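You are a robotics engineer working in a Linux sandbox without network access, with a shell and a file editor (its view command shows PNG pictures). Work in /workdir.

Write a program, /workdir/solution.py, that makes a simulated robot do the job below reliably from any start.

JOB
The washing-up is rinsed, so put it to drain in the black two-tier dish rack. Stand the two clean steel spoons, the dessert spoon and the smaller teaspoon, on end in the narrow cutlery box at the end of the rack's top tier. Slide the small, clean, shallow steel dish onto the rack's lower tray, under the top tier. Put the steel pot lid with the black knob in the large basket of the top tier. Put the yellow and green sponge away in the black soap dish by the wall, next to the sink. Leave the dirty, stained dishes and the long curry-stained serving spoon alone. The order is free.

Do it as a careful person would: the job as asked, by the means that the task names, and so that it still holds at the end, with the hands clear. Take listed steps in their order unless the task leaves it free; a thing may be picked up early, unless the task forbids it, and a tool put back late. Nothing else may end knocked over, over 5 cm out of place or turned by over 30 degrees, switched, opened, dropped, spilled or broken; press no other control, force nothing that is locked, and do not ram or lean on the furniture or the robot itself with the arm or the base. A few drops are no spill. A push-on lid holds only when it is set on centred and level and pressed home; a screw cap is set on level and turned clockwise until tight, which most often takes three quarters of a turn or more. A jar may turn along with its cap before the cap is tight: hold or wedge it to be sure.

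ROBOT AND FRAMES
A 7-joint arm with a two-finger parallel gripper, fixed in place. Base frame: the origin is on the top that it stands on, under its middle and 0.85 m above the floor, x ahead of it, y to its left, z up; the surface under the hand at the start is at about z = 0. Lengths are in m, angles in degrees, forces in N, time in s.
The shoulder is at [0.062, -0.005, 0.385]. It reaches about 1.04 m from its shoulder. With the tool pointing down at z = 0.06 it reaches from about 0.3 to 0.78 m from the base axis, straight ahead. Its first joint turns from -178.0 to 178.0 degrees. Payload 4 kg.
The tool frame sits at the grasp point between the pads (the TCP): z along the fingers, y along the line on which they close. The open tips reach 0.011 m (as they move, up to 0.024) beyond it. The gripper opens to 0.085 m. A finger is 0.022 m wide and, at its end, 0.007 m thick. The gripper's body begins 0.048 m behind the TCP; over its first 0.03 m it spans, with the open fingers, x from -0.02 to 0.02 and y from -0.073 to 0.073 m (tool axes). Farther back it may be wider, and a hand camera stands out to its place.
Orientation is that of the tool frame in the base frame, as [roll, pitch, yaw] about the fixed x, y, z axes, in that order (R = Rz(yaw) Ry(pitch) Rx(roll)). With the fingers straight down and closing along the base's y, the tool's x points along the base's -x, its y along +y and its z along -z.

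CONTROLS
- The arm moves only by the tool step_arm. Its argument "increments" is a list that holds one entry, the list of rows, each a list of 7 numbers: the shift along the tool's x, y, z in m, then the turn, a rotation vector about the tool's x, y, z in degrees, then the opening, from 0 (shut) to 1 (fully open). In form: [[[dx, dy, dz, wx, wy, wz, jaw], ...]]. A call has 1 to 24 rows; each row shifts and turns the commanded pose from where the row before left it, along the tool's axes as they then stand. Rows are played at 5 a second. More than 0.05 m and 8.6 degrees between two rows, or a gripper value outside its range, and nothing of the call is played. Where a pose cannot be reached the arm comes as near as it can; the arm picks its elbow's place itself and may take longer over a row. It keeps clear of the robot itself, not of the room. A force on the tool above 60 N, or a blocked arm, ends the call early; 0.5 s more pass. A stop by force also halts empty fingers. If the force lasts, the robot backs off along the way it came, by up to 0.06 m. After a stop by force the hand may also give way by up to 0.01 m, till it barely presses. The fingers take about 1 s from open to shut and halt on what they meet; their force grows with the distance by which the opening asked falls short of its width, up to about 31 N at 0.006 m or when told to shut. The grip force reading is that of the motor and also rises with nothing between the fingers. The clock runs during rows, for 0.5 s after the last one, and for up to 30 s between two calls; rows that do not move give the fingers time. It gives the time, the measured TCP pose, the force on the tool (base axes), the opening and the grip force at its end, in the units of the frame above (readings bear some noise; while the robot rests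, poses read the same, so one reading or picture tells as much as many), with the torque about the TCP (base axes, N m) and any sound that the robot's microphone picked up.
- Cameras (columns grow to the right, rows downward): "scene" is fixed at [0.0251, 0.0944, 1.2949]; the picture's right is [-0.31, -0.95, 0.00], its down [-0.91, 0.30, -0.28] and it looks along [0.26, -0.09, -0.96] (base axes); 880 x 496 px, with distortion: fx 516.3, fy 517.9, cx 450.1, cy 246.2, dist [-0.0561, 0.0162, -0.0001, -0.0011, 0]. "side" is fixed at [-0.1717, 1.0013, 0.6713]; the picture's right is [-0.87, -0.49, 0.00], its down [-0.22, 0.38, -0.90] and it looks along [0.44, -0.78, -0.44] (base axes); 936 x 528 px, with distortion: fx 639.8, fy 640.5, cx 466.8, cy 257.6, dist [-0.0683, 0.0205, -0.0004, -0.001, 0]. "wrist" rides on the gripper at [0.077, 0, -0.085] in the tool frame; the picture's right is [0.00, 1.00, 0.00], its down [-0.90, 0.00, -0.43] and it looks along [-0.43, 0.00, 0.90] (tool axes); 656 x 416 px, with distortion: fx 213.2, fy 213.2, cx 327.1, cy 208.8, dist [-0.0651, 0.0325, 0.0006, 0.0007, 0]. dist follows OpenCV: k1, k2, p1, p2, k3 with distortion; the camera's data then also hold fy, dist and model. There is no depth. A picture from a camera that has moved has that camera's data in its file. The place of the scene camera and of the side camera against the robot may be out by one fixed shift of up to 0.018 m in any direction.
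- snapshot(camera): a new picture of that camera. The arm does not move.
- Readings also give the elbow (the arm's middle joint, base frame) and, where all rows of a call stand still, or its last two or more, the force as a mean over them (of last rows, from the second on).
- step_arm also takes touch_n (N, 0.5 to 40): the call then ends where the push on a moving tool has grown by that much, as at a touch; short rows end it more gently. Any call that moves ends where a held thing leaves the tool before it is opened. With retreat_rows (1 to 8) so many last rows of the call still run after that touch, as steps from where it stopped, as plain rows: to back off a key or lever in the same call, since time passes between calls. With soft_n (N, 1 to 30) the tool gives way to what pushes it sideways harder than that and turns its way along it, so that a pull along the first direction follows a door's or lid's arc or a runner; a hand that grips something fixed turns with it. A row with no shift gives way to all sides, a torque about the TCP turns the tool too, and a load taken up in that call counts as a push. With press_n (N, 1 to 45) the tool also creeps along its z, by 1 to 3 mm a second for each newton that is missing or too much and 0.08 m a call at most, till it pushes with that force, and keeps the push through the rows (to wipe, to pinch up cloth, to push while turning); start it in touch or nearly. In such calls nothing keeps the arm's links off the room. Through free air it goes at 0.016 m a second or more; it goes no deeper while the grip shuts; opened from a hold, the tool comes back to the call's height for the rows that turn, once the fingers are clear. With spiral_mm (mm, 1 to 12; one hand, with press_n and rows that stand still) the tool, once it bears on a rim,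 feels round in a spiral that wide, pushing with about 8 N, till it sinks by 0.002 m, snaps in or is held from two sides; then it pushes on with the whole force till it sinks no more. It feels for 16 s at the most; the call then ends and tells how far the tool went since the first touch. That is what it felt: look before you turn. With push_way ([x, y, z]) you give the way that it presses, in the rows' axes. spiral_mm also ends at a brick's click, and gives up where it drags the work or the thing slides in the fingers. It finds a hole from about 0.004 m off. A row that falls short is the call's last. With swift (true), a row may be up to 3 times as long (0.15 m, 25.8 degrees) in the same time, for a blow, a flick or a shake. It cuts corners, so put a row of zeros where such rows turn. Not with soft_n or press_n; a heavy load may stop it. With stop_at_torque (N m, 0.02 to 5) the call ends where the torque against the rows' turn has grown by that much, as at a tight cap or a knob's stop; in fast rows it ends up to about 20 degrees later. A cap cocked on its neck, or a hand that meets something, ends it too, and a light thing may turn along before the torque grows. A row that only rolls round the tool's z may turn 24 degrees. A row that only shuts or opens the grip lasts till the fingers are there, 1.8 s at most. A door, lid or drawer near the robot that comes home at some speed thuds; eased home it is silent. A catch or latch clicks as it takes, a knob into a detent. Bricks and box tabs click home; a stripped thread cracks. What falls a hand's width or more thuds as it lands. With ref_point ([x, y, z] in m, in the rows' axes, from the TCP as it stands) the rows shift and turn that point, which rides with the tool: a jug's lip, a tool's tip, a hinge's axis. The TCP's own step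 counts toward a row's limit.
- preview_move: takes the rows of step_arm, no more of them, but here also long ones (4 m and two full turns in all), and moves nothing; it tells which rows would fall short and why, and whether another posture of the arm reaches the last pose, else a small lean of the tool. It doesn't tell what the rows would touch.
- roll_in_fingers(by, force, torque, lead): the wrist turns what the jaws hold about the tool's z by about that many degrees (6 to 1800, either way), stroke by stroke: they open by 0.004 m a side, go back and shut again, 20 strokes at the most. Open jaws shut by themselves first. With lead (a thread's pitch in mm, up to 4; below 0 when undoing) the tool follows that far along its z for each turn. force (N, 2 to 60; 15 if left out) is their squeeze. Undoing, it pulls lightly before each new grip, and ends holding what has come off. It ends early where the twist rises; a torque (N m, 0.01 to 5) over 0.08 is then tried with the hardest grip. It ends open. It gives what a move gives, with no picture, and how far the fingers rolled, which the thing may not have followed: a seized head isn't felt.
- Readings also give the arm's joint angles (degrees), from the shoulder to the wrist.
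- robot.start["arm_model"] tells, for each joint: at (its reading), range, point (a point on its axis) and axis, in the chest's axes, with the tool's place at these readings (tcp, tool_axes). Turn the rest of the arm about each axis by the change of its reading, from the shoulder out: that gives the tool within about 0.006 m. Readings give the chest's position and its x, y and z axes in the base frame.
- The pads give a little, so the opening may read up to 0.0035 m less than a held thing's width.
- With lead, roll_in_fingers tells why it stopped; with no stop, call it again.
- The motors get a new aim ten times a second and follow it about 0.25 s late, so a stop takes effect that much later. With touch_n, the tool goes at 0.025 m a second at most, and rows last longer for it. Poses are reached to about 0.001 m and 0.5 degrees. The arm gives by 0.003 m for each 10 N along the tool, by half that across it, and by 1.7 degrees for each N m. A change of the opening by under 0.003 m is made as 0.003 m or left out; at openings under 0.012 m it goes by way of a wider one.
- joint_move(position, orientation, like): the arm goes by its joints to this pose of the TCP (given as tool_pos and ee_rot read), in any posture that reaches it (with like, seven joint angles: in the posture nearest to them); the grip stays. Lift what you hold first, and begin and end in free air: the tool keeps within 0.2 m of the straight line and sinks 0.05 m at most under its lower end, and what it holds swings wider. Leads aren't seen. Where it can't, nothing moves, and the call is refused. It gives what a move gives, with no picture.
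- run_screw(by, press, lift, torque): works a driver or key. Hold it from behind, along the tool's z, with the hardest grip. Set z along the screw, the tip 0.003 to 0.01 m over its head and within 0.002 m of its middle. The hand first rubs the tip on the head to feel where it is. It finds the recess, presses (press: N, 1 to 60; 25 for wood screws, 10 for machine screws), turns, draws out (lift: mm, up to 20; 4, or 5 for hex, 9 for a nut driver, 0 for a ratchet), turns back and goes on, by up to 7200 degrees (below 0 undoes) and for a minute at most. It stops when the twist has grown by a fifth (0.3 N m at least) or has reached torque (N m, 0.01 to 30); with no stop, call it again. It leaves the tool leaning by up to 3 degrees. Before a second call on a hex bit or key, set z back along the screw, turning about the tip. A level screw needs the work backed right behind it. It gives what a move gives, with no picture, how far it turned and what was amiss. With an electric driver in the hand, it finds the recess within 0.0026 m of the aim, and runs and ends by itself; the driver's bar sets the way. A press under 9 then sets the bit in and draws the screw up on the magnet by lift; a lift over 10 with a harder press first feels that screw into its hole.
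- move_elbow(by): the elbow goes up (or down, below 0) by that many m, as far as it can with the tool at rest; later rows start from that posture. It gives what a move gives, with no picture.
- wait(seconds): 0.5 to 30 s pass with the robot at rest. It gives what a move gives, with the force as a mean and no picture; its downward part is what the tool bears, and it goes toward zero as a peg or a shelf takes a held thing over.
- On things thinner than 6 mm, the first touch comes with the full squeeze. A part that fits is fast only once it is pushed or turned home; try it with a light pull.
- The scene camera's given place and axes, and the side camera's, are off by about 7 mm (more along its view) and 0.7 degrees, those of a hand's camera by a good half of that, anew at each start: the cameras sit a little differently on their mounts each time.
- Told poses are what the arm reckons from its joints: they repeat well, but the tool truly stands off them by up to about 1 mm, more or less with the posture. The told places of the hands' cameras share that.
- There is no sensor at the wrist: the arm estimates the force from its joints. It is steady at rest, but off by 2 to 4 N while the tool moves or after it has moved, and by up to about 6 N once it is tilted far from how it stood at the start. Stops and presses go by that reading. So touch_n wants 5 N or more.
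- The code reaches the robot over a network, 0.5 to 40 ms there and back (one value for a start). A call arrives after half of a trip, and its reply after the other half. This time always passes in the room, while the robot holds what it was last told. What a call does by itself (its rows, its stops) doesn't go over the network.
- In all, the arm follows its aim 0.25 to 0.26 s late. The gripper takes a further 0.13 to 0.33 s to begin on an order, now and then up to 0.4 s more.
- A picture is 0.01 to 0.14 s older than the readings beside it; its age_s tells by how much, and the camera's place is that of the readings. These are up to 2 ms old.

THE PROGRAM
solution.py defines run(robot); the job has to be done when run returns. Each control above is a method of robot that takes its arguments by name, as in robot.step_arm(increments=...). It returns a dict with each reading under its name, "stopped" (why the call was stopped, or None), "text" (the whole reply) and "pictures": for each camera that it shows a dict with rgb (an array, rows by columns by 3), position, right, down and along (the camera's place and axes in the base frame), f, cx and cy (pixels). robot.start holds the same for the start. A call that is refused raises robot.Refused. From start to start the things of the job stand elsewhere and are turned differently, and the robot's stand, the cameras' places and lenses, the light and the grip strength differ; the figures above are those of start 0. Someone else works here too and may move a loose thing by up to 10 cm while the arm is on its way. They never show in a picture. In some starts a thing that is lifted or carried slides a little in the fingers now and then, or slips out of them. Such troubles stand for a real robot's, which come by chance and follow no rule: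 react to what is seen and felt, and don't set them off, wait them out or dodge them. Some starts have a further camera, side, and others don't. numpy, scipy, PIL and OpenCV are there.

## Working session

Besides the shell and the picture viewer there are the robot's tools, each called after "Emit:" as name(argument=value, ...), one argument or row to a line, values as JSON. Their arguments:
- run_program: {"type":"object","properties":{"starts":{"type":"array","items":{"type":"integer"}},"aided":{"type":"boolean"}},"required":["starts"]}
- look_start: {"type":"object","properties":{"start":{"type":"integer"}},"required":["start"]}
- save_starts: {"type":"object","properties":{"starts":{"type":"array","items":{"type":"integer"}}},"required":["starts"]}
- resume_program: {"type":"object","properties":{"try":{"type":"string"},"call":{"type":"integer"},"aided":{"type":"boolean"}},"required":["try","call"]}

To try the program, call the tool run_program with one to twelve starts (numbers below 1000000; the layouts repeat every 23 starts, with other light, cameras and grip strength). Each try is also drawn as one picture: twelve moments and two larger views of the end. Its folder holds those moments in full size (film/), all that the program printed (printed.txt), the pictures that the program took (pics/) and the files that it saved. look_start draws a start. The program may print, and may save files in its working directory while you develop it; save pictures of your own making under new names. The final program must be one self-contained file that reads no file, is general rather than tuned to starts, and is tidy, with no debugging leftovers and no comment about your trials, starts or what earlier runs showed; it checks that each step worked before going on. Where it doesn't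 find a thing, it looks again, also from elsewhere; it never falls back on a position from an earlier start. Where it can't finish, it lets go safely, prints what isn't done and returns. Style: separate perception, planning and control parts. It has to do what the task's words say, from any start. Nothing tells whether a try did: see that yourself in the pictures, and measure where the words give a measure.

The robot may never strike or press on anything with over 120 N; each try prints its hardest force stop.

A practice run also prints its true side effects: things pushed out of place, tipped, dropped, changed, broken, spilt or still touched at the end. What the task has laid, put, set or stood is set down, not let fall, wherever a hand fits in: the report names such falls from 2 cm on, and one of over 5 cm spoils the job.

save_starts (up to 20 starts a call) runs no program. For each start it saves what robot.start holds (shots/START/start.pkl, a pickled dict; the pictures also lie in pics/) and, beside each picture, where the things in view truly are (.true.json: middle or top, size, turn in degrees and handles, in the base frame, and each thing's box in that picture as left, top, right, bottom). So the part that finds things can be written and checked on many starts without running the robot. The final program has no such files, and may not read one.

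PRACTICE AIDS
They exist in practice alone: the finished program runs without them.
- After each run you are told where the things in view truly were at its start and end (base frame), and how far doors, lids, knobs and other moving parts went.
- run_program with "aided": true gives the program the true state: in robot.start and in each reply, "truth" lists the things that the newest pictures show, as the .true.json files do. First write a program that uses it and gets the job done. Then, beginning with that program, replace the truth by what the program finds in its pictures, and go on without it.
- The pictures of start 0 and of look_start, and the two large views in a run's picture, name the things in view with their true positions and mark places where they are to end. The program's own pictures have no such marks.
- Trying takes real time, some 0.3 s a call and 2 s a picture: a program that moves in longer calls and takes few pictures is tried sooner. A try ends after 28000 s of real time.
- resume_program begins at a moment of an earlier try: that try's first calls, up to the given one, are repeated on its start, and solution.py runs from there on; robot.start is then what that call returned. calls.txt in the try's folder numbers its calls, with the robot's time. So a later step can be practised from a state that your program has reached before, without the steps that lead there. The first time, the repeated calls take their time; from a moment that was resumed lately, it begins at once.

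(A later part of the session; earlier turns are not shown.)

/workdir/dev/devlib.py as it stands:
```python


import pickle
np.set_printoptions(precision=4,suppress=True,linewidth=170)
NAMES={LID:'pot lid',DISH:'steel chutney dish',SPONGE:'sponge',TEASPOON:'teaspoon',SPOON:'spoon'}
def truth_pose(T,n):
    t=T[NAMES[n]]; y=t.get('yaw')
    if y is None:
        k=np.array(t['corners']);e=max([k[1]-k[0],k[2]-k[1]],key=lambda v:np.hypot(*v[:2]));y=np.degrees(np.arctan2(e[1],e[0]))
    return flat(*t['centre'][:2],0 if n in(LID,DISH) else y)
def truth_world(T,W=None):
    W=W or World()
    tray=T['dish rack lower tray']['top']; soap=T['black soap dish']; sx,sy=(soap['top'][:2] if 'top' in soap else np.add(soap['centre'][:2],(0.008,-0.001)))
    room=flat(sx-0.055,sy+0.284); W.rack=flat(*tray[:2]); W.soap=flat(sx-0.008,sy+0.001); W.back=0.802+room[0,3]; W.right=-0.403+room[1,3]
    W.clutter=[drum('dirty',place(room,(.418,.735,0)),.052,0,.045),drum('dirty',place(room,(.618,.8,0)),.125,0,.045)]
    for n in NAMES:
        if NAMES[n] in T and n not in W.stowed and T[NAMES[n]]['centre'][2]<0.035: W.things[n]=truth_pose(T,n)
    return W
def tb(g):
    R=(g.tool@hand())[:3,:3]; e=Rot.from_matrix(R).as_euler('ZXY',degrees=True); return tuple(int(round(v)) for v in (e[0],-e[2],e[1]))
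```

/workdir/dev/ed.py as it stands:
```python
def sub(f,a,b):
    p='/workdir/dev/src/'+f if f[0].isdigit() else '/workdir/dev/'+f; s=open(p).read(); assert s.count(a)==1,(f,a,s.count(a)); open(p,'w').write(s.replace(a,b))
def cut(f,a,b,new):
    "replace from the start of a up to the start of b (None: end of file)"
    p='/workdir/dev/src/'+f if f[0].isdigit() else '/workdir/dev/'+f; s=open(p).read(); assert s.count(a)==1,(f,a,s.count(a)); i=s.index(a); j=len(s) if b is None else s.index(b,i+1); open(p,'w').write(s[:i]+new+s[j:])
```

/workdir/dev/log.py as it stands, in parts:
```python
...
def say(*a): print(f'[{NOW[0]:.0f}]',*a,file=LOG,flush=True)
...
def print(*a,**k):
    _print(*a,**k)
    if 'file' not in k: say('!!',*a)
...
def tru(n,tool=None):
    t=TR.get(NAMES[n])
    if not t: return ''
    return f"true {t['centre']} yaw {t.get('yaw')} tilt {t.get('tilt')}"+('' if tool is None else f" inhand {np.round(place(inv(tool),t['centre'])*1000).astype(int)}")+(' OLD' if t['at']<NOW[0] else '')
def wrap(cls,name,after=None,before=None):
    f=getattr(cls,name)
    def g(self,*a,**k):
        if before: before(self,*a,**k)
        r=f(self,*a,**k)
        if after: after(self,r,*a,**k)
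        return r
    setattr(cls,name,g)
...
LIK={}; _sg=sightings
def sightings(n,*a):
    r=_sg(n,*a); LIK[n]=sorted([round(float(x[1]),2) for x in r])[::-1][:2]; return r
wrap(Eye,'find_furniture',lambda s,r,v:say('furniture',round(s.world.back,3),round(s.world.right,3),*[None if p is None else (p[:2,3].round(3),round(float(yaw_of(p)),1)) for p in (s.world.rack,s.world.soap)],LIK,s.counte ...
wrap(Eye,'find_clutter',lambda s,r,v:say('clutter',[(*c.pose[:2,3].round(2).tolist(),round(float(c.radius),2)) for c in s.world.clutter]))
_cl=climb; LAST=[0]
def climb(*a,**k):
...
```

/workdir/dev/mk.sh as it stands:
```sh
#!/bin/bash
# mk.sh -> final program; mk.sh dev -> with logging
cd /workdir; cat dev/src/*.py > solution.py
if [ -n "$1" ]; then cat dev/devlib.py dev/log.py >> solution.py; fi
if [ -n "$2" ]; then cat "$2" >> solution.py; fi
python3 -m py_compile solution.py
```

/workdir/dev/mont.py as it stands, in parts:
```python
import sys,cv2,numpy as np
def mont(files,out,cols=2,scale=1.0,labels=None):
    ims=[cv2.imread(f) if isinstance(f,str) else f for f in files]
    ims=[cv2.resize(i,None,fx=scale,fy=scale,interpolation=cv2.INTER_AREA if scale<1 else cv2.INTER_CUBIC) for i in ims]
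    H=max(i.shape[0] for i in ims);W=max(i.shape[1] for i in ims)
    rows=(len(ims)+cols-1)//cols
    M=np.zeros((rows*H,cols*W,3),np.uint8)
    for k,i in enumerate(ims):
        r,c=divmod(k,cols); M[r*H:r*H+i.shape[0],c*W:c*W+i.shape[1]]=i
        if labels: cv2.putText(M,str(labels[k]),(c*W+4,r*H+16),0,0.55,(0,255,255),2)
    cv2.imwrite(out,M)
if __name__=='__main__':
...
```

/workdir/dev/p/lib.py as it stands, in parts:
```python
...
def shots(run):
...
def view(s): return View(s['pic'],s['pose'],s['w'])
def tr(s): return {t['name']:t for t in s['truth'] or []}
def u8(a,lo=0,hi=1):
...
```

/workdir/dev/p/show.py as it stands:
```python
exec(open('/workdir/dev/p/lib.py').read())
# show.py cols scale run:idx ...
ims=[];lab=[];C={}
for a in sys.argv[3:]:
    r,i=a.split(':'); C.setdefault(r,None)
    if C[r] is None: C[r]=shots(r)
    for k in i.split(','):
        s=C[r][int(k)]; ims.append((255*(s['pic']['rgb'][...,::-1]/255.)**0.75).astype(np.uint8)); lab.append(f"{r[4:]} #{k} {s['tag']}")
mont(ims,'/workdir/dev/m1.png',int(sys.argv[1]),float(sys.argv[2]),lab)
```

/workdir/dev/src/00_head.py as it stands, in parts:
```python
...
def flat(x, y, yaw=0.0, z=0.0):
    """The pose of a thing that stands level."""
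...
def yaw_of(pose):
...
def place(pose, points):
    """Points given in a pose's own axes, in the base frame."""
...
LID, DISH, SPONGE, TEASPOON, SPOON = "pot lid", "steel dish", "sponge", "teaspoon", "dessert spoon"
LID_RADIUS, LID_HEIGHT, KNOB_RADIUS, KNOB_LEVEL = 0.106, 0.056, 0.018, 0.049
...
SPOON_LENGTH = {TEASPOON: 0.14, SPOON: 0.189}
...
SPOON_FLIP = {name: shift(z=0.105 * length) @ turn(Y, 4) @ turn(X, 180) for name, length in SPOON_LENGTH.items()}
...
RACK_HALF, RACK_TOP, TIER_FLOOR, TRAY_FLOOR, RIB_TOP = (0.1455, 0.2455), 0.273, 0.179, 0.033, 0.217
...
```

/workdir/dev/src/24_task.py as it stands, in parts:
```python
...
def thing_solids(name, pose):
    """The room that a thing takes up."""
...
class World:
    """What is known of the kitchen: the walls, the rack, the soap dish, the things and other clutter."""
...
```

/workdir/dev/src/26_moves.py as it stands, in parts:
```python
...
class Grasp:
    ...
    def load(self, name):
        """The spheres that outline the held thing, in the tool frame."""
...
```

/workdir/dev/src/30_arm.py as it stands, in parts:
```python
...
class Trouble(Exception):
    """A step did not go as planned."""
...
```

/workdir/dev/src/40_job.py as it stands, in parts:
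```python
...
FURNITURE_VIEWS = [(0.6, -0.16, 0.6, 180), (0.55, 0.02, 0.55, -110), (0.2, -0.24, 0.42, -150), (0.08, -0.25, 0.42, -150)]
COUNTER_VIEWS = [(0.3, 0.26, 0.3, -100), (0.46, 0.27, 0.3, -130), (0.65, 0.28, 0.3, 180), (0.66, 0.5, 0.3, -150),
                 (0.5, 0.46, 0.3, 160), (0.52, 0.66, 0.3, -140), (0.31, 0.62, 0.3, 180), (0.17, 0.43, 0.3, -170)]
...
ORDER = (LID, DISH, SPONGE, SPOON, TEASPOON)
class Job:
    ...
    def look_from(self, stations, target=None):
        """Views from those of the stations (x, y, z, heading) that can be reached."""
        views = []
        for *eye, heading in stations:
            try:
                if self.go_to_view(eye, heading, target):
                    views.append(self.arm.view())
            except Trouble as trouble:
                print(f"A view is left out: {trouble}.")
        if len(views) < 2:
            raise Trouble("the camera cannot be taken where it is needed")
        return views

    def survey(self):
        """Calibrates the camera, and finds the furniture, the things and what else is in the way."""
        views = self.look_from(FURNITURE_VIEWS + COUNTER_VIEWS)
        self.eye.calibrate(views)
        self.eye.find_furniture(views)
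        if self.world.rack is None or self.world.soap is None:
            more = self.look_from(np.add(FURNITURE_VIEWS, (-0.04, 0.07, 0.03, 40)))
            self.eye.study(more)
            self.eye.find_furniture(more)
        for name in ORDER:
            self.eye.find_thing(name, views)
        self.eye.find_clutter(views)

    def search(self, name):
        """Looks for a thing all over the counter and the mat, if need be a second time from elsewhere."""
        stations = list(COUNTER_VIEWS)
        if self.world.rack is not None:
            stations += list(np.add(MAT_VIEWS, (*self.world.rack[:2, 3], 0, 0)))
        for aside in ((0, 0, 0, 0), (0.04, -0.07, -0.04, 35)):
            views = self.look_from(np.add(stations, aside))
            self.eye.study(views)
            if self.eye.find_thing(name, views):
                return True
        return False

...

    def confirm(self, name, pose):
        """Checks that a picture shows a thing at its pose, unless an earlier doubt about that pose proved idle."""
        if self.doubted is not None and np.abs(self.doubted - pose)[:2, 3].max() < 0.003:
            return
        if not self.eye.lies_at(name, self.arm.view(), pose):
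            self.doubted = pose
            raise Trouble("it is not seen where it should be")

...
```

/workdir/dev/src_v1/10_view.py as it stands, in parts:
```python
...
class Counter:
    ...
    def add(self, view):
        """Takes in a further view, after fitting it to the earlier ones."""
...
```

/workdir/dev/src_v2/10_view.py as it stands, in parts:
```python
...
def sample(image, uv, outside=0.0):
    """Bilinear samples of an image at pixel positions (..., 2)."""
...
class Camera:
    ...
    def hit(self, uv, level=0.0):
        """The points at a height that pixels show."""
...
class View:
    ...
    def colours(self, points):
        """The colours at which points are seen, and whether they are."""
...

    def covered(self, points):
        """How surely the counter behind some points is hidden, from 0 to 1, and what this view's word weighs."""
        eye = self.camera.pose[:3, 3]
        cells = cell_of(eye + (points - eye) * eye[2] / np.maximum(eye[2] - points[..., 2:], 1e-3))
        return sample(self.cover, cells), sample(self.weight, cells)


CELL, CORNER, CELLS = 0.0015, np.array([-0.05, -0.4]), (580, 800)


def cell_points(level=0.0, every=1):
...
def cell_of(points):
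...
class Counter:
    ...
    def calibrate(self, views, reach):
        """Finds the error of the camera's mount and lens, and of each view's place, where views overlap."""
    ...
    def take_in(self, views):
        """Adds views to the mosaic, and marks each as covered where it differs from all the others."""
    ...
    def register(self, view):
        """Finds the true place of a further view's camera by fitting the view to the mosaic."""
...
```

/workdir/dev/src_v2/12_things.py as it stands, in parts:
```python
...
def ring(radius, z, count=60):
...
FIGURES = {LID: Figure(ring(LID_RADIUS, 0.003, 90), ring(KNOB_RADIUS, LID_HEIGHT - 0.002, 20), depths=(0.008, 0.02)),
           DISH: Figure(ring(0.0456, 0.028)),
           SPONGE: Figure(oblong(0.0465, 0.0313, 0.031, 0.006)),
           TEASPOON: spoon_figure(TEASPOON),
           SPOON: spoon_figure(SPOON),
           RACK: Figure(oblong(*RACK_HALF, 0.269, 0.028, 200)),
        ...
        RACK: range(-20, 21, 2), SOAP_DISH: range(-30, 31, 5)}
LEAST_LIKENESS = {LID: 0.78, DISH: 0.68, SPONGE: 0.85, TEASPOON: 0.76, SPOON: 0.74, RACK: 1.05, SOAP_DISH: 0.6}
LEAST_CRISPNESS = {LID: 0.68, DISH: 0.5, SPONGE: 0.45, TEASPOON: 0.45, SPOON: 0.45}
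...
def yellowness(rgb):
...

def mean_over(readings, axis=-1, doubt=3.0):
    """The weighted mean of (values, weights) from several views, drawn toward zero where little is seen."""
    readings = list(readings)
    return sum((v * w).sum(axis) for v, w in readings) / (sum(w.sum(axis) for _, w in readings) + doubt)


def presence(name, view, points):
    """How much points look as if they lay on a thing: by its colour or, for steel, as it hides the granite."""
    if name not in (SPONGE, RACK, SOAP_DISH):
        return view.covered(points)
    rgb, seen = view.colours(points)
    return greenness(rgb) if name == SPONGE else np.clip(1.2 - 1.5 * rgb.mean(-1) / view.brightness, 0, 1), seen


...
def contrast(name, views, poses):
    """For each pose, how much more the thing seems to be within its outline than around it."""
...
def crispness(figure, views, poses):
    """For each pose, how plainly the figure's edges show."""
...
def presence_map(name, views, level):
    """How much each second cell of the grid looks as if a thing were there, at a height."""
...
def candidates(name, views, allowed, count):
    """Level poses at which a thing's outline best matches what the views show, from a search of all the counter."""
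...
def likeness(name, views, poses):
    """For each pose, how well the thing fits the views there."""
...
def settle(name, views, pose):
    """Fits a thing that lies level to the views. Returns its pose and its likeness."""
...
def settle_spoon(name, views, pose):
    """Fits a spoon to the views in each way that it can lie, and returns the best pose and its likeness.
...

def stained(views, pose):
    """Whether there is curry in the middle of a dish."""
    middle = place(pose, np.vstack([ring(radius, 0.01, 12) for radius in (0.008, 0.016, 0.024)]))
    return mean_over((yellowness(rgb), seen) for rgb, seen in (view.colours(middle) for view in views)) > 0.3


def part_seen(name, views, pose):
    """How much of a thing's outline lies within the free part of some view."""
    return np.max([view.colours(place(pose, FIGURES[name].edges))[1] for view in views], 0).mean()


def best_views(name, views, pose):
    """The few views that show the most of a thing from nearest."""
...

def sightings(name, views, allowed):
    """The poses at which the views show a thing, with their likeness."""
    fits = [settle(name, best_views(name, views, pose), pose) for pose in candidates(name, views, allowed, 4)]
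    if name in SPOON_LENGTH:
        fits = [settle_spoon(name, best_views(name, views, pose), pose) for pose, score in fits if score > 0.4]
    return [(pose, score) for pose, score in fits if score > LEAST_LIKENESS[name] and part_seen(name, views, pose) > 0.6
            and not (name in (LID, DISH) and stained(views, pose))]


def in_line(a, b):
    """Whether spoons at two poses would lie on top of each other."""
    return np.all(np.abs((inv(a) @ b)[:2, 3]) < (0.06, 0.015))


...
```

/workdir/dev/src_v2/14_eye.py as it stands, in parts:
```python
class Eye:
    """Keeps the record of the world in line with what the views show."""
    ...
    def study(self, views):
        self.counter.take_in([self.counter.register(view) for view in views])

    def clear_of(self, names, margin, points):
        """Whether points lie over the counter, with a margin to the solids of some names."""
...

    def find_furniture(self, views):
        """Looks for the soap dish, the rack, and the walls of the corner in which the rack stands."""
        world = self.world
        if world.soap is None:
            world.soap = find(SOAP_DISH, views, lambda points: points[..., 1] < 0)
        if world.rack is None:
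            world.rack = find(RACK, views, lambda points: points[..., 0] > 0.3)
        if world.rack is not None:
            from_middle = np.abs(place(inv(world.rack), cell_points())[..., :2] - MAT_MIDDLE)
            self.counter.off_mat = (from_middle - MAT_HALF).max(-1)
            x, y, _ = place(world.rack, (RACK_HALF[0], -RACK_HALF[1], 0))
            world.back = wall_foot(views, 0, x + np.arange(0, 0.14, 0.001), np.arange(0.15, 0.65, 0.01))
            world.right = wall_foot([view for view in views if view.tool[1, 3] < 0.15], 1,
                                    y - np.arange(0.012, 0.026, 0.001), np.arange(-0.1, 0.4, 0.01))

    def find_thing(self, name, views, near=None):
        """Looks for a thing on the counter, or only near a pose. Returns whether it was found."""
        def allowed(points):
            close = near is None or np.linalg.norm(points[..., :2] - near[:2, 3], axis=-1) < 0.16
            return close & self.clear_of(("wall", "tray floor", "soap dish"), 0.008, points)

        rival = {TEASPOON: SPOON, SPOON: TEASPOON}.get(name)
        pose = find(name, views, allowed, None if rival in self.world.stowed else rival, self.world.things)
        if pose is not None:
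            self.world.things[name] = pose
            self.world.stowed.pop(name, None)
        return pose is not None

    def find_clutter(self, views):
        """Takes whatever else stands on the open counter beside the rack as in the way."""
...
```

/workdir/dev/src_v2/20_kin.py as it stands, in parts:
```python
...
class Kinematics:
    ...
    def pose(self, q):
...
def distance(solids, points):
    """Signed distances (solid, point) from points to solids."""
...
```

```bash
cd /workdir; export OMP_NUM_THREADS=1 OPENBLAS_NUM_THREADS=1; cat > dev/p/sr1.py <<'E'
exec(open('/workdir/dev/p/lib.py').read())
SS=shots('035_start65'); W=World(); E=Eye(W); V=[view(s) for s in SS[:12]]; E.calibrate(V); E.find_furniture(V)
n=TEASPOON; true=flat(.45,.13,170)@SPOON_FLIP[n]; ims=[]
for a in (12,24):
    V=[view(s) for s in SS[a:a+12]]; E.study(V)
    allowed=lambda p:E.clear_of(("wall","tray floor","soap dish"),.008,p)
    print('cands',[(p[:2,3].round(2).tolist(),round(yaw_of(p))) for p in candidates(n,V,allowed,8)])
    B=best_views(n,V,true); print('best',[next(i for i,v in enumerate(V) if v is b) for b in B], likeness(n,B,true[None]))
    for i,v in enumerate(V): print(i,v.camera.pose[:3,3].round(2),'seen %.1f'%part_seen(n,[v],true),contrast(n,[v],true[None]).round(2),crispness(FIGURES[n],[v],true[None]).round(2))
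    ims.append(cv2.resize(u8(presence_map(n,V,.008)),None,fx=1.6,fy=1.6))
cv2.imwrite('/workdir/dev/m1.png',np.hstack(ims))
E
python3 dev/p/sr1.py
```

```text
cands [([0.73, -0.28], -90), ([-0.04, 0.72], 85), ([0.51, 0.12], 175), ([0.56, 0.12], 180), ([0.63, 0.12], 180), ([0.41, 0.12], 5), ([0.45, 0.12], 175), ([-0.04, 0.68], -90)]
best [9, 0, 8, 1] [0.7333]
0 [0.29 0.26 0.3 ] seen 1.0 [0.47] [0.41]
1 [0.46 0.28 0.3 ] seen 1.0 [0.49] [0.52]
2 [0.65 0.29 0.3 ] seen 0.3 [0.23] [0.2]
3 [0.66 0.51 0.3 ] seen 0.0 [0.] [0.]
4 [0.5  0.46 0.3 ] seen 1.0 [0.24] [0.59]
5 [0.52 0.67 0.3 ] seen 0.0 [0.] [0.]
6 [0.31 0.63 0.3 ] seen 0.0 [0.] [0.]
7 [0.17 0.44 0.3 ] seen 0.1 [0.01] [0.11]
8 [0.4  0.12 0.34] seen 1.0 [0.4] [0.58]
9 [ 0.4  -0.03  0.36] seen 1.0 [0.26] [0.32]
10 [ 0.4  -0.17  0.36] seen 1.0 [0.32] [0.29]
11 [ 0.41 -0.28  0.36] seen 1.0 [0.05] [0.01]
cands [([0.74, 0.02], 90), ([0.33, -0.02], -90), ([0.62, 0.71], 180), ([0.55, 0.72], -35), ([0.04, 0.78], 180), ([0.45, 0.12], 175), ([0.41, 0.12], 5), ([0.03, 0.68], -20)]
best [9, 8, 0, 1] [0.6463]
0 [0.33 0.19 0.26] seen 1.0 [0.42] [0.52]
1 [0.5  0.21 0.26] seen 1.0 [0.52] [0.51]
2 [0.69 0.21 0.26] seen 0.2 [0.14] [0.39]
3 [0.7  0.43 0.26] seen 0.0 [0.] [0.]
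4 [0.54 0.4  0.26] seen 0.5 [0.04] [0.8]
5 [0.56 0.59 0.26] seen 0.0 [0.] [0.]
6 [0.35 0.56 0.26] seen 0.6 [0.28] [0.36]
7 [0.21 0.36 0.26] seen 0.7 [0.45] [0.62]
8 [0.41 0.14 0.3 ] seen 1.0 [0.47] [0.59]
9 [ 0.44 -0.1   0.32] seen 1.0 [0.05] [-0.06]
10 [ 0.44 -0.24  0.32] seen 0.1 [-0.21] [0.01]
11 [ 0.43 -0.25  0.32] seen 1.0 [0.14] [0.06]
```

View /workdir/dev/m1.png

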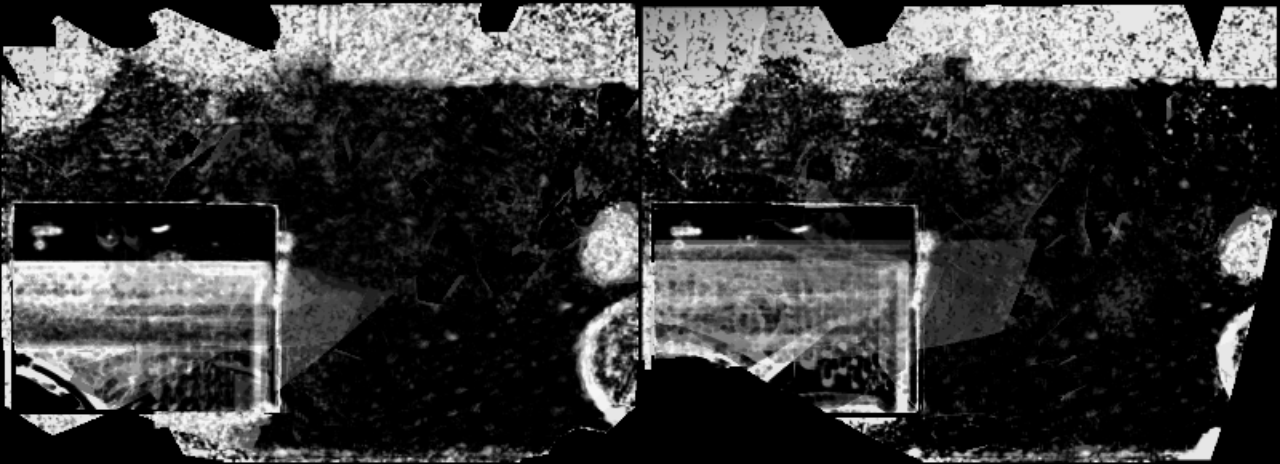

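View /workdir/start0/pics/000_side.png

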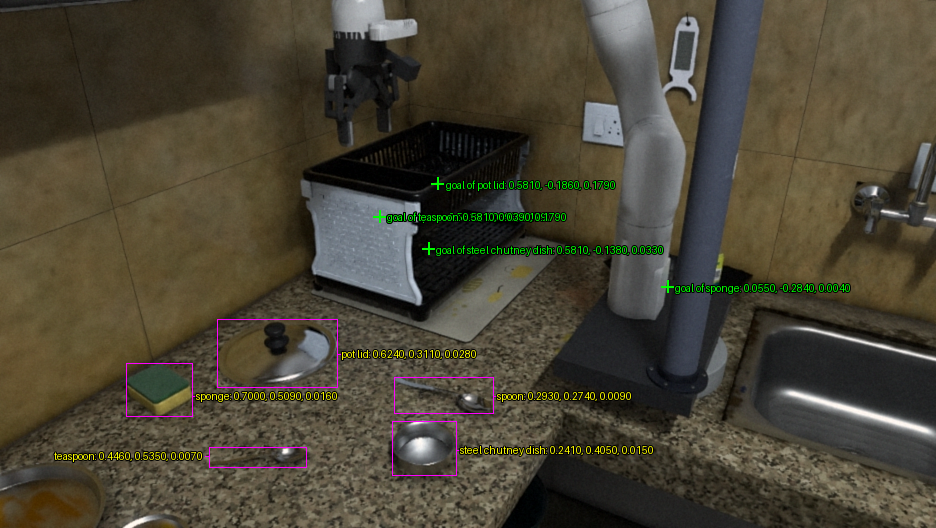

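```bash
cd /workdir; export OMP_NUM_THREADS=1 OPENBLAS_NUM_THREADS=1; python3 dev/p/show.py 2 0.9 035_start65:17,29,13,20; python3 - <<'E'
import json,glob,collections
D=collections.defaultdict(list)
for f in glob.glob('/workdir/shots/*/pics/*.true.json'):
    for t in json.load(open(f))['things']: D[t['name']].append(t.get('centre') or t.get('top'))
import numpy as np
for k,v in D.items(): print(k,np.min(v,0),np.max(v,0))
E
```

```text
spoon [0.204 0.195 0.009] [0.522 0.426 0.009]
dish rack cutlery box [ 0.531 -0.011  0.179] [0.648 0.039 0.179]
teaspoon [0.388 0.418 0.007] [0.506 0.604 0.007]
steel chutney dish [0.107 0.218 0.015] [0.323 0.572 0.015]
dish rack lower tray [ 0.531 -0.188  0.033] [ 0.648 -0.138  0.033]
pot lid [0.481 0.216 0.028] [0.688 0.387 0.028]
dish rack top basket [ 0.531 -0.236  0.179] [ 0.648 -0.186  0.179]
sponge [0.401 0.505 0.016] [0.748 0.607 0.016]
black soap dish [ 0.005 -0.334  0.004] [ 0.055 -0.284  0.004]
canister [0.6   0.38  0.773] [0.65  0.43  0.773]
sink wall socket switch [ 0.226 -0.44   0.31 ] [ 0.276 -0.39   0.31 ]
dish rack [ 0.531 -0.188  0.138] [ 0.603 -0.138  0.138]
hand grater [ 0.11  -0.442  0.47 ] [ 0.11  -0.392  0.47 ]
drying mat [ 0.492 -0.183  0.002] [ 0.543 -0.133  0.002]
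```

View /workdir/dev/m1.png

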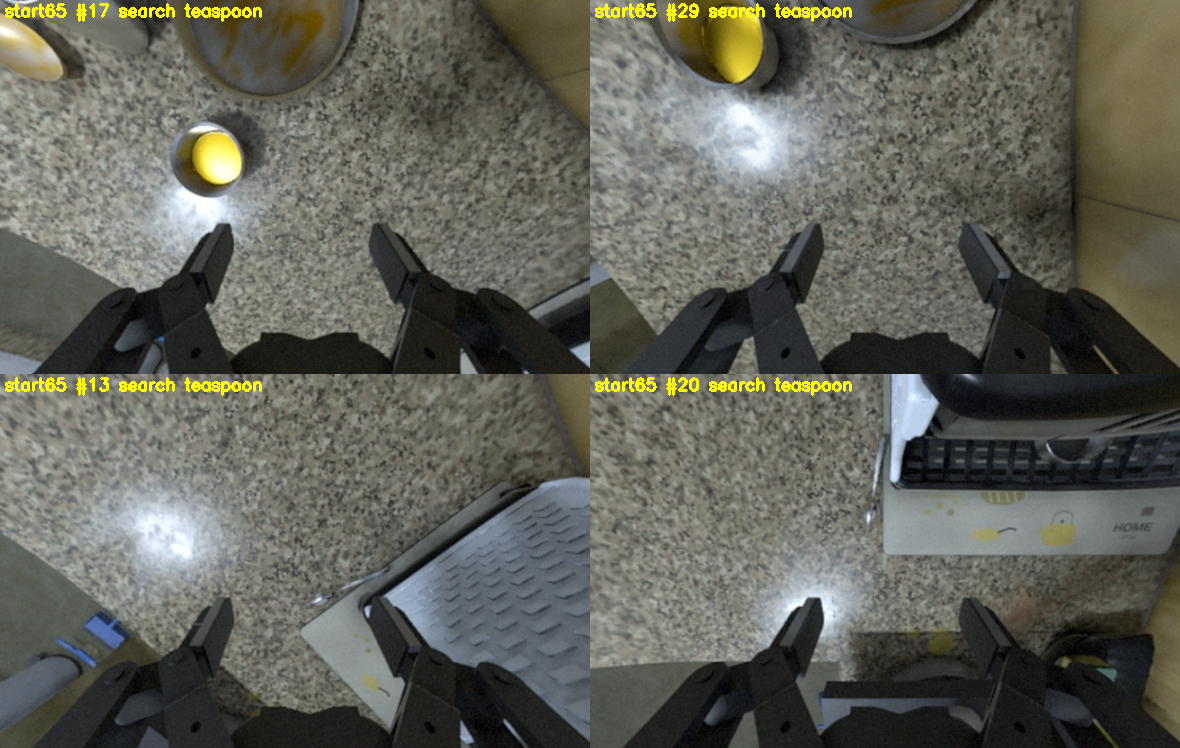

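```bash
cd /workdir/dev; export OMP_NUM_THREADS=1 OPENBLAS_NUM_THREADS=1; python3 - <<'E'
from ed import *
f='10_view.py'
cut(f,'    def covered(self, points):','\n\nCELL, CORNER','''    def cells_behind(self, points):
        """The cells of the counter that lie behind some points."""
        eye = self.camera.pose[:3, 3]
        return cell_of(eye + (points - eye) * eye[2] / np.maximum(eye[2] - points[..., 2:], 0.01))

    def covered(self, points):
        """How surely the counter behind some points is hidden, from 0 to 1, and what this view's word weighs."""
        cells = self.cells_behind(points)
        return sample(self.cover, cells), sample(self.weight, cells)

    def leave_out(self, corners):
        """Takes no notice of the counter behind a convex body."""
        shadow = np.zeros(CELLS, np.float32)
        cv2.fillConvexPoly(shadow, cv2.convexHull(np.ascontiguousarray(self.cells_behind(corners), np.int32)), 1)
        pixels = np.indices(self.free.shape)[::-1, 2::4, 2::4].transpose(1, 2, 0)
        hidden = sample(shadow, cell_of(self.camera.hit(pixels)).reshape(pixels.shape))
        self.free *= 1 - cv2.resize(hidden, self.free.shape[::-1])
        self.weight *= 1 - shadow
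''')
f='12_things.py'
cut(f,'def sightings(','def in_line','''def sightings(name, views, allowed, count=4, leeway=0.0):
    """The poses at which the views show a thing, or with some leeway may show it, with their likeness."""
    fits = [settle(name, best_views(name, views, pose), pose) for pose in candidates(name, views, allowed, count)]
    if name in SPOON_LENGTH:
        fits = [settle_spoon(name, best_views(name, views, pose), pose) for pose, score in fits if score > 0.4]
    return [(pose, score) for pose, score in fits
            if score > LEAST_LIKENESS[name] - leeway and part_seen(name, views, pose) > 0.6
            and not (name in (LID, DISH) and stained(views, pose))]


''')
f='14_eye.py'
sub(f,'''        self.counter.take_in([self.counter.register(view) for view in views])
''','''        """Gets further views of the counter ready to be searched."""
        for view in views:
            self.counter.register(view)
        self.leave_out_rack(views)
        self.counter.take_in(views)

    def leave_out_rack(self, views):
        if self.world.rack is not None:
            corners = np.array(list(itertools.product((-1, 1), (-1, 1), (0.1, 1)))) * (*RACK_HALF, RACK_TOP)
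            for view in views:
                view.leave_out(place(self.world.rack, corners))
''')
sub(f,'''    def find_furniture(self''','''    def on_counter(self, points):
        return self.clear_of(("wall", "tray floor", "soap dish"), 0.008, points) & (points[..., 0] > 0.05)

    def find_furniture(self''')
sub(f,'''np.arange(-0.1, 0.4, 0.01))
''','''np.arange(-0.1, 0.4, 0.01))

    def guesses(self, name, views):
        """Poses at which a thing may lie on the counter, the likeliest first."""
        found = sightings(name, views, self.on_counter, count=10, leeway=0.15)
        return [pose for pose, _ in sorted(found, key=lambda fit: -fit[1])]
''')
sub(f,'''close & self.clear_of(("wall", "tray floor", "soap dish"), 0.008, points)''','close & self.on_counter(points)')
f='40_job.py'
sub(f,'''        for name in ORDER:
            self.eye.find_thing(name, views)''','''        self.eye.leave_out_rack(views)
        for name in ORDER:
            self.eye.find_thing(name, views)''')
cut(f,'            if self.eye.find_thing(name, views):\n                return True','    def confirm','''            if any(self.look_closely(name, guess) for guess in self.eye.guesses(name, views)[:3]):
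                return True
        return False

    def look_closely(self, name, near):
        """Looks for a thing, and for its neighbours, from three sides of a pose. Returns whether it was found."""
        heading = np.degrees(np.arctan2(-near[1, 3], -near[0, 3]))
        eyes = place(flat(*near[:2, 3], yaw_of(near)), [(0, 0.085, 0.2), (0.03, 0, 0.21), (0, -0.085, 0.2)])
        views = self.look_from([(*eye, heading) for eye in eyes], near[:3, 3])
        if len(views) > 1:
            self.eye.study(views)
            for other, pose in list(self.world.things.items()):
                if other != name and np.linalg.norm((pose - near)[:2, 3]) < 0.2:
                    self.eye.find_thing(other, views, pose)
            if self.eye.find_thing(name, views, near):
                return True
        self.world.things.pop(name, None)
        return False

    def locate(self, name):
        """Finds out exactly where a thing lies now. Returns False if it is nowhere on the counter."""
        for _ in range(5):
            if name not in self.world.things and not self.search(name):
                return False
            last = self.world.things[name]
            if self.look_closely(name, last) and np.linalg.norm((self.world.things[name] - last)[:2, 3]) < 0.04:
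                return True
        return name in self.world.things

''')
sub(f,'''        if len(views) < 2:
            raise Trouble("the camera cannot be taken where it is needed")
        return views
''','''        return views

    def look_over(self, stations):
        """The same, where too few views are of no use."""
        views = self.look_from(stations)
        if len(views) < 2:
            raise Trouble("the camera cannot be taken where it is needed")
        return views
''')
sub(f,'self.look_from(FURNITURE_VIEWS + COUNTER_VIEWS)','self.look_over(FURNITURE_VIEWS + COUNTER_VIEWS)')
sub(f,'self.look_from(np.add(FURNITURE_VIEWS','self.look_over(np.add(FURNITURE_VIEWS')
sub(f,'self.look_from(np.add(stations','self.look_over(np.add(stations')
sub('log.py','''def sightings(n,*a):
    r=_sg(n,*a);''','''def sightings(n,*a,**k):
    r=_sg(n,*a,**k);''')
sub('log.py',"_cl=climb;","wrap(Eye,'guesses',lambda s,r,n,v:say('  GUESSES',n,[p[:2,3].round(2).tolist() for p in r],LIK.get(n),tru(n)))\n_cl=climb;")
E
cat > p/sr1.py <<'E'
exec(open('/workdir/dev/p/lib.py').read())
SS=shots('035_start65'); W=World(); E=Eye(W); V=[view(s) for s in SS[:12]]; E.calibrate(V); E.find_furniture(V); E.leave_out_rack(V)
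ims=[]
for a in (12,24):
    V=[view(s) for s in SS[a:a+12]]; E.study(V)
    for n in NAMES:
        t0=time.time(); print(a,n,[(p[:2,3].round(3).tolist(),round(yaw_of(p)),round(s,2)) for p,s in sightings(n,V,E.on_counter,10,.15)],round(time.time()-t0))
    ims.append(cv2.resize(u8(presence_map(TEASPOON,V,.008)),None,fx=1.2,fy=1.2))
ims.append(cv2.resize(np.uint8(V[8].rgb[...,::-1]*(.4+.6*V[8].free[...,None])),(480,348)))
cv2.imwrite('/workdir/dev/m1.png',np.hstack(ims))
E
cd ..; python3 dev/p/sr1.py
```

```text
12 pot lid [([0.625, 0.791], 0, np.float64(0.72))] 2
12 steel dish [] 1
12 sponge [] 2
12 teaspoon [([0.455, 0.129], 170, np.float64(0.81)), ([0.543, 0.122], 177, np.float64(0.67)), ([0.405, 0.124], 6, np.float64(0.64)), ([0.508, 0.124], 173, np.float64(0.65))] 5
12 dessert spoon [([0.479, 0.124], 169, np.float64(0.65)), ([0.454, 0.129], 175, np.float64(0.62)), ([0.518, 0.117], -12, np.float64(0.68))] 4
24 pot lid [] 2
24 steel dish [] 1
24 sponge [] 2
24 teaspoon [([0.455, 0.129], 170, np.float64(0.84)), ([0.415, 0.122], 1, np.float64(0.67)), ([0.489, 0.119], -15, np.float64(0.8))] 5
24 dessert spoon [([0.484, 0.124], -13, np.float64(0.72)), ([0.456, 0.13], 168, np.float64(0.61)), ([0.519, 0.109], -19, np.float64(0.65))] 4
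```

View /workdir/dev/m1.png

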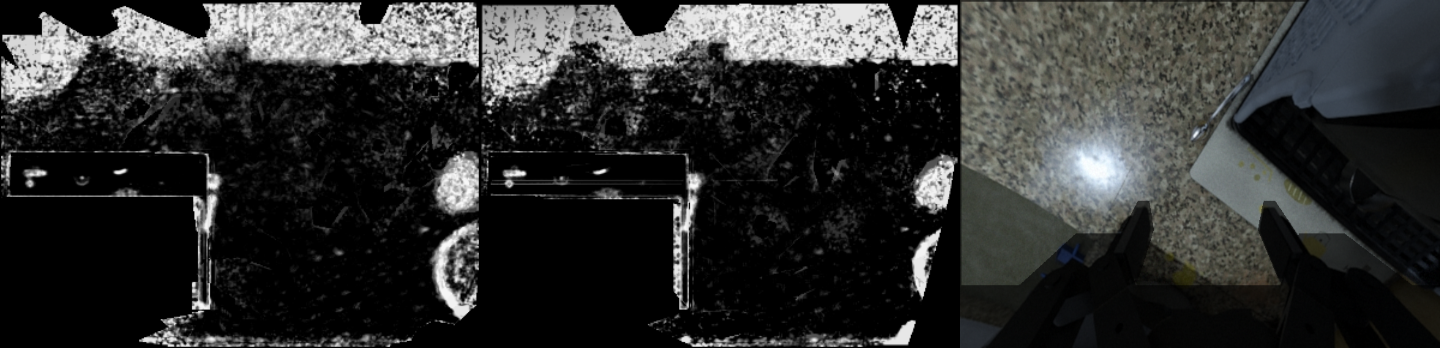

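```bash
cd /workdir/dev; export OMP_NUM_THREADS=1 OPENBLAS_NUM_THREADS=1; python3 - <<'E'
from ed import *
f='12_things.py'
sub(f,'''def mean_over(''','''def darkness(rgb, view):
    return np.clip(1.2 - 1.5 * rgb.mean(-1) / view.brightness, 0, 1)


def mean_over(''')
sub(f,'np.clip(1.2 - 1.5 * rgb.mean(-1) / view.brightness, 0, 1), seen','darkness(rgb, view), seen')
cut(f,'def stained(','def part_seen','''def is_other_dish(name, views, pose):
    """Whether what has the outline of the dish or the lid has curry in its middle, or lacks the lid's black knob."""
    if name not in (LID, DISH):
        return False
    level, radius = (LID_HEIGHT, 0.012) if name == LID else (0.01, 0.024)
    middle = place(pose, np.vstack([ring(part * radius, level, 12) for part in (0.33, 0.67, 1)]))
    readings = [(view, *view.colours(middle)) for view in views]
    if name == LID:
        return mean_over((darkness(rgb, view), seen) for view, rgb, seen in readings) < 0.4
    return mean_over((yellowness(rgb), seen) for _, rgb, seen in readings) > 0.3


''')
sub(f,'and not (name in (LID, DISH) and stained(views, pose))]','and not is_other_dish(name, views, pose)]')
sub('14_eye.py','''            self.world.stowed.pop(name, None)
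''','''            self.world.stowed.pop(name, None)
            own = thing_solids(name, pose)
            self.world.clutter = [solid for solid in self.world.clutter if distance(own, solid.pose[:3, 3]).min() > 0.01]
''')
E
cat > p/reg.py <<'E'
exec(open('/workdir/dev/p/lib.py').read())
LIK={}; _sg=sightings
def sightings(n,*a,**k):
    r=_sg(n,*a,**k); LIK[n]=max([x[1] for x in r],default=0); return r
def knob(V,p):
    m=place(p,np.vstack([ring(k*.012,LID_HEIGHT,12) for k in (.33,.67,1)])); return mean_over((darkness(v.colours(m)[0],v),v.colours(m)[1]) for v in V)
for run in sys.argv[1:]:
    SS=shots(run); W=World(); E=Eye(W); V=[view(s) for s in SS[:12]]; E.calibrate(V); E.find_furniture(V); E.leave_out_rack(V); T={}; o=[]
    for s in SS[:12]: T.update(tr(s))
    for n in NAMES:
        r=E.find_thing(n,V); o.append('%s %.2f/%.0f'%(n[:3],LIK[n],1000*np.linalg.norm(W.things[n][:2,3]-T[NAMES[n]]['centre'][:2])) if r else n[:3]+' NO')
    C=[view(s) for s in SS[12:15]]; E.study(C); t=flat(*tr(SS[13]).get('pot lid',T['pot lid'])['centre'][:2])
    print(run,*o,'knob %.2f close %.2f plate %.2f'%(knob(V,flat(*T['pot lid']['centre'][:2])),knob(C,t),knob(V,flat(W.back-.184,W.right+1.2))),flush=True)
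E
cd ..; R=$(ls -d runs/03[0124]_* | sed 's/runs.//'); (timeout 570 python3 dev/p/reg.py $(echo "$R" | sed -n '1~2p') > /tmp/s1.txt & timeout 570 python3 dev/p/reg.py $(echo "$R" | sed -n '2~2p') > /tmp/s2.txt; wait); sort /tmp/s1.txt /tmp/s2.txt
```

```text
030_start13 pot 1.15/2 ste 1.04/1 spo 1.22/2 tea 0.99/2 des 0.92/1 knob 0.67 close 0.64 plate 0.48
030_start14 pot 1.11/1 ste 1.11/1 spo 1.28/1 tea 0.94/1 des 0.97/1 knob 0.61 close 0.63 plate 0.43
030_start15 pot 1.01/1 ste 0.98/0 spo 1.35/1 tea 0.89/2 des 0.91/1 knob 0.62 close 0.65 plate 0.47
030_start16 pot 1.07/1 ste 1.09/1 spo 1.35/1 tea 1.03/1 des 1.01/1 knob 0.60 close 0.65 plate 0.46
030_start17 pot 1.20/1 ste 1.04/1 spo 1.32/1 tea 0.89/1 des 0.96/0 knob 0.71 close 0.65 plate 0.41
030_start19 pot 1.18/1 ste 1.03/1 spo 1.38/1 tea 0.99/2 des 1.01/1 knob 0.63 close 0.52 plate 0.53
031_start20 pot 1.24/1 ste 1.07/1 spo 1.28/0 tea 0.98/0 des 1.00/0 knob 0.58 close 0.64 plate 0.59
031_start21 pot 1.21/2 ste 0.99/1 spo 1.26/1 tea 1.04/0 des 0.87/1 knob 0.55 close 0.54 plate 0.38
031_start22 pot 1.16/1 ste 1.01/1 spo 1.35/1 tea 0.95/1 des 1.14/1 knob 0.71 close 0.66 plate 0.60
031_start46 pot 1.12/2 ste 1.03/1 spo 1.23/1 tea 0.95/2 des 1.05/1 knob 0.53 close 0.58 plate 0.56
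031_start47 pot 1.24/1 ste 0.86/1 spo 1.37/1 tea 1.02/1 des 0.95/0 knob 0.49 close 0.63 plate 0.46
031_start48 pot 1.11/0 ste 1.02/1 spo 1.24/1 tea 0.93/1 des 0.92/0 knob 0.65 close 0.63 plate 0.58
031_start49 pot 1.21/0 ste 0.99/1 spo 1.39/1 tea 1.07/1 des 0.97/2 knob 0.54 close 0.59 plate 0.58
031_start50 pot 1.20/1 ste 1.05/0 spo 1.31/1 tea 1.00/0 des 0.98/1 knob 0.65 close 0.76 plate 0.56
032_start21 pot 1.20/1 ste 1.00/1 spo 1.26/1 tea 1.01/0 des 0.91/1 knob 0.56 close 0.55 plate 0.41
032_start51 pot 1.13/0 ste 0.99/2 spo 1.28/0 tea 0.95/0 des 0.94/1 knob 0.58 close 0.58 plate 0.52
032_start52 pot 1.03/1 ste 0.94/0 spo 1.22/1 tea 0.83/1 des 0.90/1 knob 0.63 close 0.66 plate 0.36
032_start53 pot 1.13/1 ste 1.03/1 spo 1.36/1 tea 0.96/1 des 0.91/1 knob 0.55 close 0.59 plate 0.50
032_start54 pot 1.18/1 ste 1.04/1 spo 1.35/1 tea 1.01/0 des 0.99/1 knob 0.55 close 0.54 plate 0.40
032_start55 pot 1.18/1 ste 1.01/1 spo 1.40/1 tea 1.07/0 des 1.02/1 knob 0.60 close 0.60 plate 0.33
032_start56 pot 1.15/1 ste 0.99/2 spo 1.25/2 tea 0.91/1 des 1.04/2 knob 0.52 close 0.58 plate 0.68
032_start57 pot 1.14/2 ste 1.01/0 spo 1.32/1 tea 0.97/1 des 1.03/2 knob 0.49 close 0.58 plate 0.41
032_start58 pot 1.09/0 ste 1.07/1 spo 1.28/1 tea 0.96/1 des 1.08/1 knob 0.59 close 0.66 plate 0.32
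032_start59 pot 1.15/1 ste 1.06/0 spo 1.25/1 tea 0.98/1 des 0.90/1 knob 0.65 close 0.63 plate 0.36
034_start64 pot 1.17/1 ste 1.07/1 spo 1.29/1 tea 0.98/0 des 1.02/0 knob 0.43 close 0.58 plate 0.53
034_start65 pot 1.13/1 ste 1.02/0 spo 1.36/1 tea 1.00/1 des 0.98/1 knob 0.63 close 0.57 plate 0.54
034_start66 pot 1.24/1 ste 1.08/1 spo 1.28/1 tea 0.95/1 des 1.05/1 knob 0.67 close 0.58 plate 0.67
034_start67 pot 1.20/1 ste 0.99/1 spo 1.21/1 tea 1.06/0 des 0.87/1 knob 0.63 close 0.56 plate 0.41
034_start68 pot 1.14/0 ste 1.03/1 spo 1.36/1 tea 0.93/1 des 1.11/0 knob 0.67 close 0.65 plate 0.60
034_start69 pot 1.15/2 ste 1.11/1 spo 1.27/1 tea 0.97/2 des 1.07/1 knob 0.56 close 0.40 plate 0.62
034_start70 pot 1.09/1 ste 0.84/1 spo 1.32/1 tea 0.92/1 des 0.94/1 knob 0.46 close 0.64 plate 0.46
034_start71 pot 1.14/1 ste 1.04/1 spo 1.26/0 tea 0.97/1 des 0.90/1 knob 0.66 close 0.63 plate 0.54
034_start72 pot 1.18/1 ste 1.01/1 spo 1.39/1 tea 1.06/0 des 0.98/1 knob 0.52 close 0.55 plate 0.58
034_start73 pot 1.18/2 ste 0.99/2 spo 1.30/2 tea 0.98/2 des 0.94/2 knob 0.59 close 0.32 plate 0.65
```

```bash
cd /workdir/dev; for n in "pot lid" "steel dish" sponge; do echo -n "$n: "; grep -h "find $n 3 " ../runs/0{26,27,30,31,32,34}*/log.txt | grep -o "lik \[[0-9.]*" | cut -c6- | sort -n | head -12 | tr '\n' ' '; echo; done; python3 - <<'E'
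from ed import *
f='12_things.py'
sub(f,'''def darkness(rgb, view):
    return np.clip(1.2 - 1.5 * rgb.mean(-1) / view.brightness, 0, 1)


''','')
sub(f,'darkness(rgb, view), seen\n\n\ndef each','np.clip(1.2 - 1.5 * rgb.mean(-1) / view.brightness, 0, 1), seen\n\n\ndef each')
cut(f,'def is_other_dish(','def part_seen','''def stained(views, pose):
    """Whether there is curry in the middle of a dish."""
    middle = place(pose, np.vstack([ring(radius, 0.01, 12) for radius in (0.008, 0.016, 0.024)]))
    return mean_over((yellowness(rgb), seen) for rgb, seen in (view.colours(middle) for view in views)) > 0.3


''')
sub(f,'and not is_other_dish(name, views, pose)]','and not (name in (LID, DISH) and stained(views, pose))]')
sub(f,'{LID: 0.78, DISH: 0.68','{LID: 0.88, DISH: 0.68')
E
./mk.sh dev dev/t_res.py
```

```text
pot lid: 1.13 1.15 1.17 1.19 1.19 1.19 1.19 1.19 1.2 1.2 1.2 1.2 
steel dish: 1.0 1.06 1.07 1.08 1.09 1.11 1.11 1.11 1.11 1.12 1.12 1.12 
sponge:    1.11 1.15 1.16 1.23 1.23 1.24 1.24 1.25 1.25 
```

Emit:
resume_program(
  try="034_start65",
  call=288,
  aided=true,
)

```text
start 65: the program ran to its end; ended at 1245 s after 199 calls; force stops 0; side effects: none; picture: runs/036_start65/film.png
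truly, at the start (base frame, m): spoon middle [0.365, 0.319, 0.009], turned -168.0 degrees; dish rack cutlery box top [0.584, 0.039, 0.179], turned 180.0 degrees; teaspoon middle [0.415, 0.418, 0.007], turned -6.0 degrees; steel chutney dish middle [0.177, 0.363, 0.015], turned 139.0 degrees; dish rack lower tray top [0.584, -0.138, 0.033], turned 180.0 degrees; pot lid middle [0.66, 0.371, 0.028], turned -4.0 degrees; dish rack top basket top [0.584, -0.186, 0.179], turned 180.0 degrees; sponge middle [0.551, 0.556, 0.016]; black soap dish top [0.055, -0.284, 0.004], turned 180.0 degrees; dish rack middle [0.584, -0.138, 0.138], turned 180.0 degrees
truly, at the end (base frame, m): spoon middle [0.543, 0.085, 0.271], turned -83.0 degrees; dish rack cutlery box top [0.584, 0.038, 0.179], turned 180.0 degrees; teaspoon middle [0.488, 0.081, 0.246], turned -92.0 degrees; steel chutney dish middle [0.517, -0.139, 0.048], turned -79.0 degrees; dish rack lower tray top [0.584, -0.138, 0.033], turned 180.0 degrees; pot lid middle [0.583, -0.185, 0.25], turned 0.0 degrees; dish rack top basket top [0.584, -0.186, 0.179], turned 180.0 degrees; sponge middle [0.08, -0.282, 0.032]; black soap dish top [0.055, -0.284, 0.004], turned 180.0 degrees
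truly, parts that move: sink wall socket switch turns from -7 (shut) to 7 (open) degrees: -7 at the start, -7 to -7 on the way, -7 at the end; left tap handle turns from 0 (shut) to 90 (open) degrees: 0 at the start, 0 to 0 on the way, 0 at the end; tap spout turns from 0 (shut) to -75 (open) degrees: 0 at the start, 0 to 0 on the way, 0 at the end
Trouble with the teaspoon: it is not seen where it should be.
Trouble with the teaspoon: something is in its way.
Not done: the pot lid, because it was not got to.
Not done: the steel dish, because it was not got to.
Not done: the sponge, because it was not got to.
Not done: the dessert spoon, because it was not got to.
```

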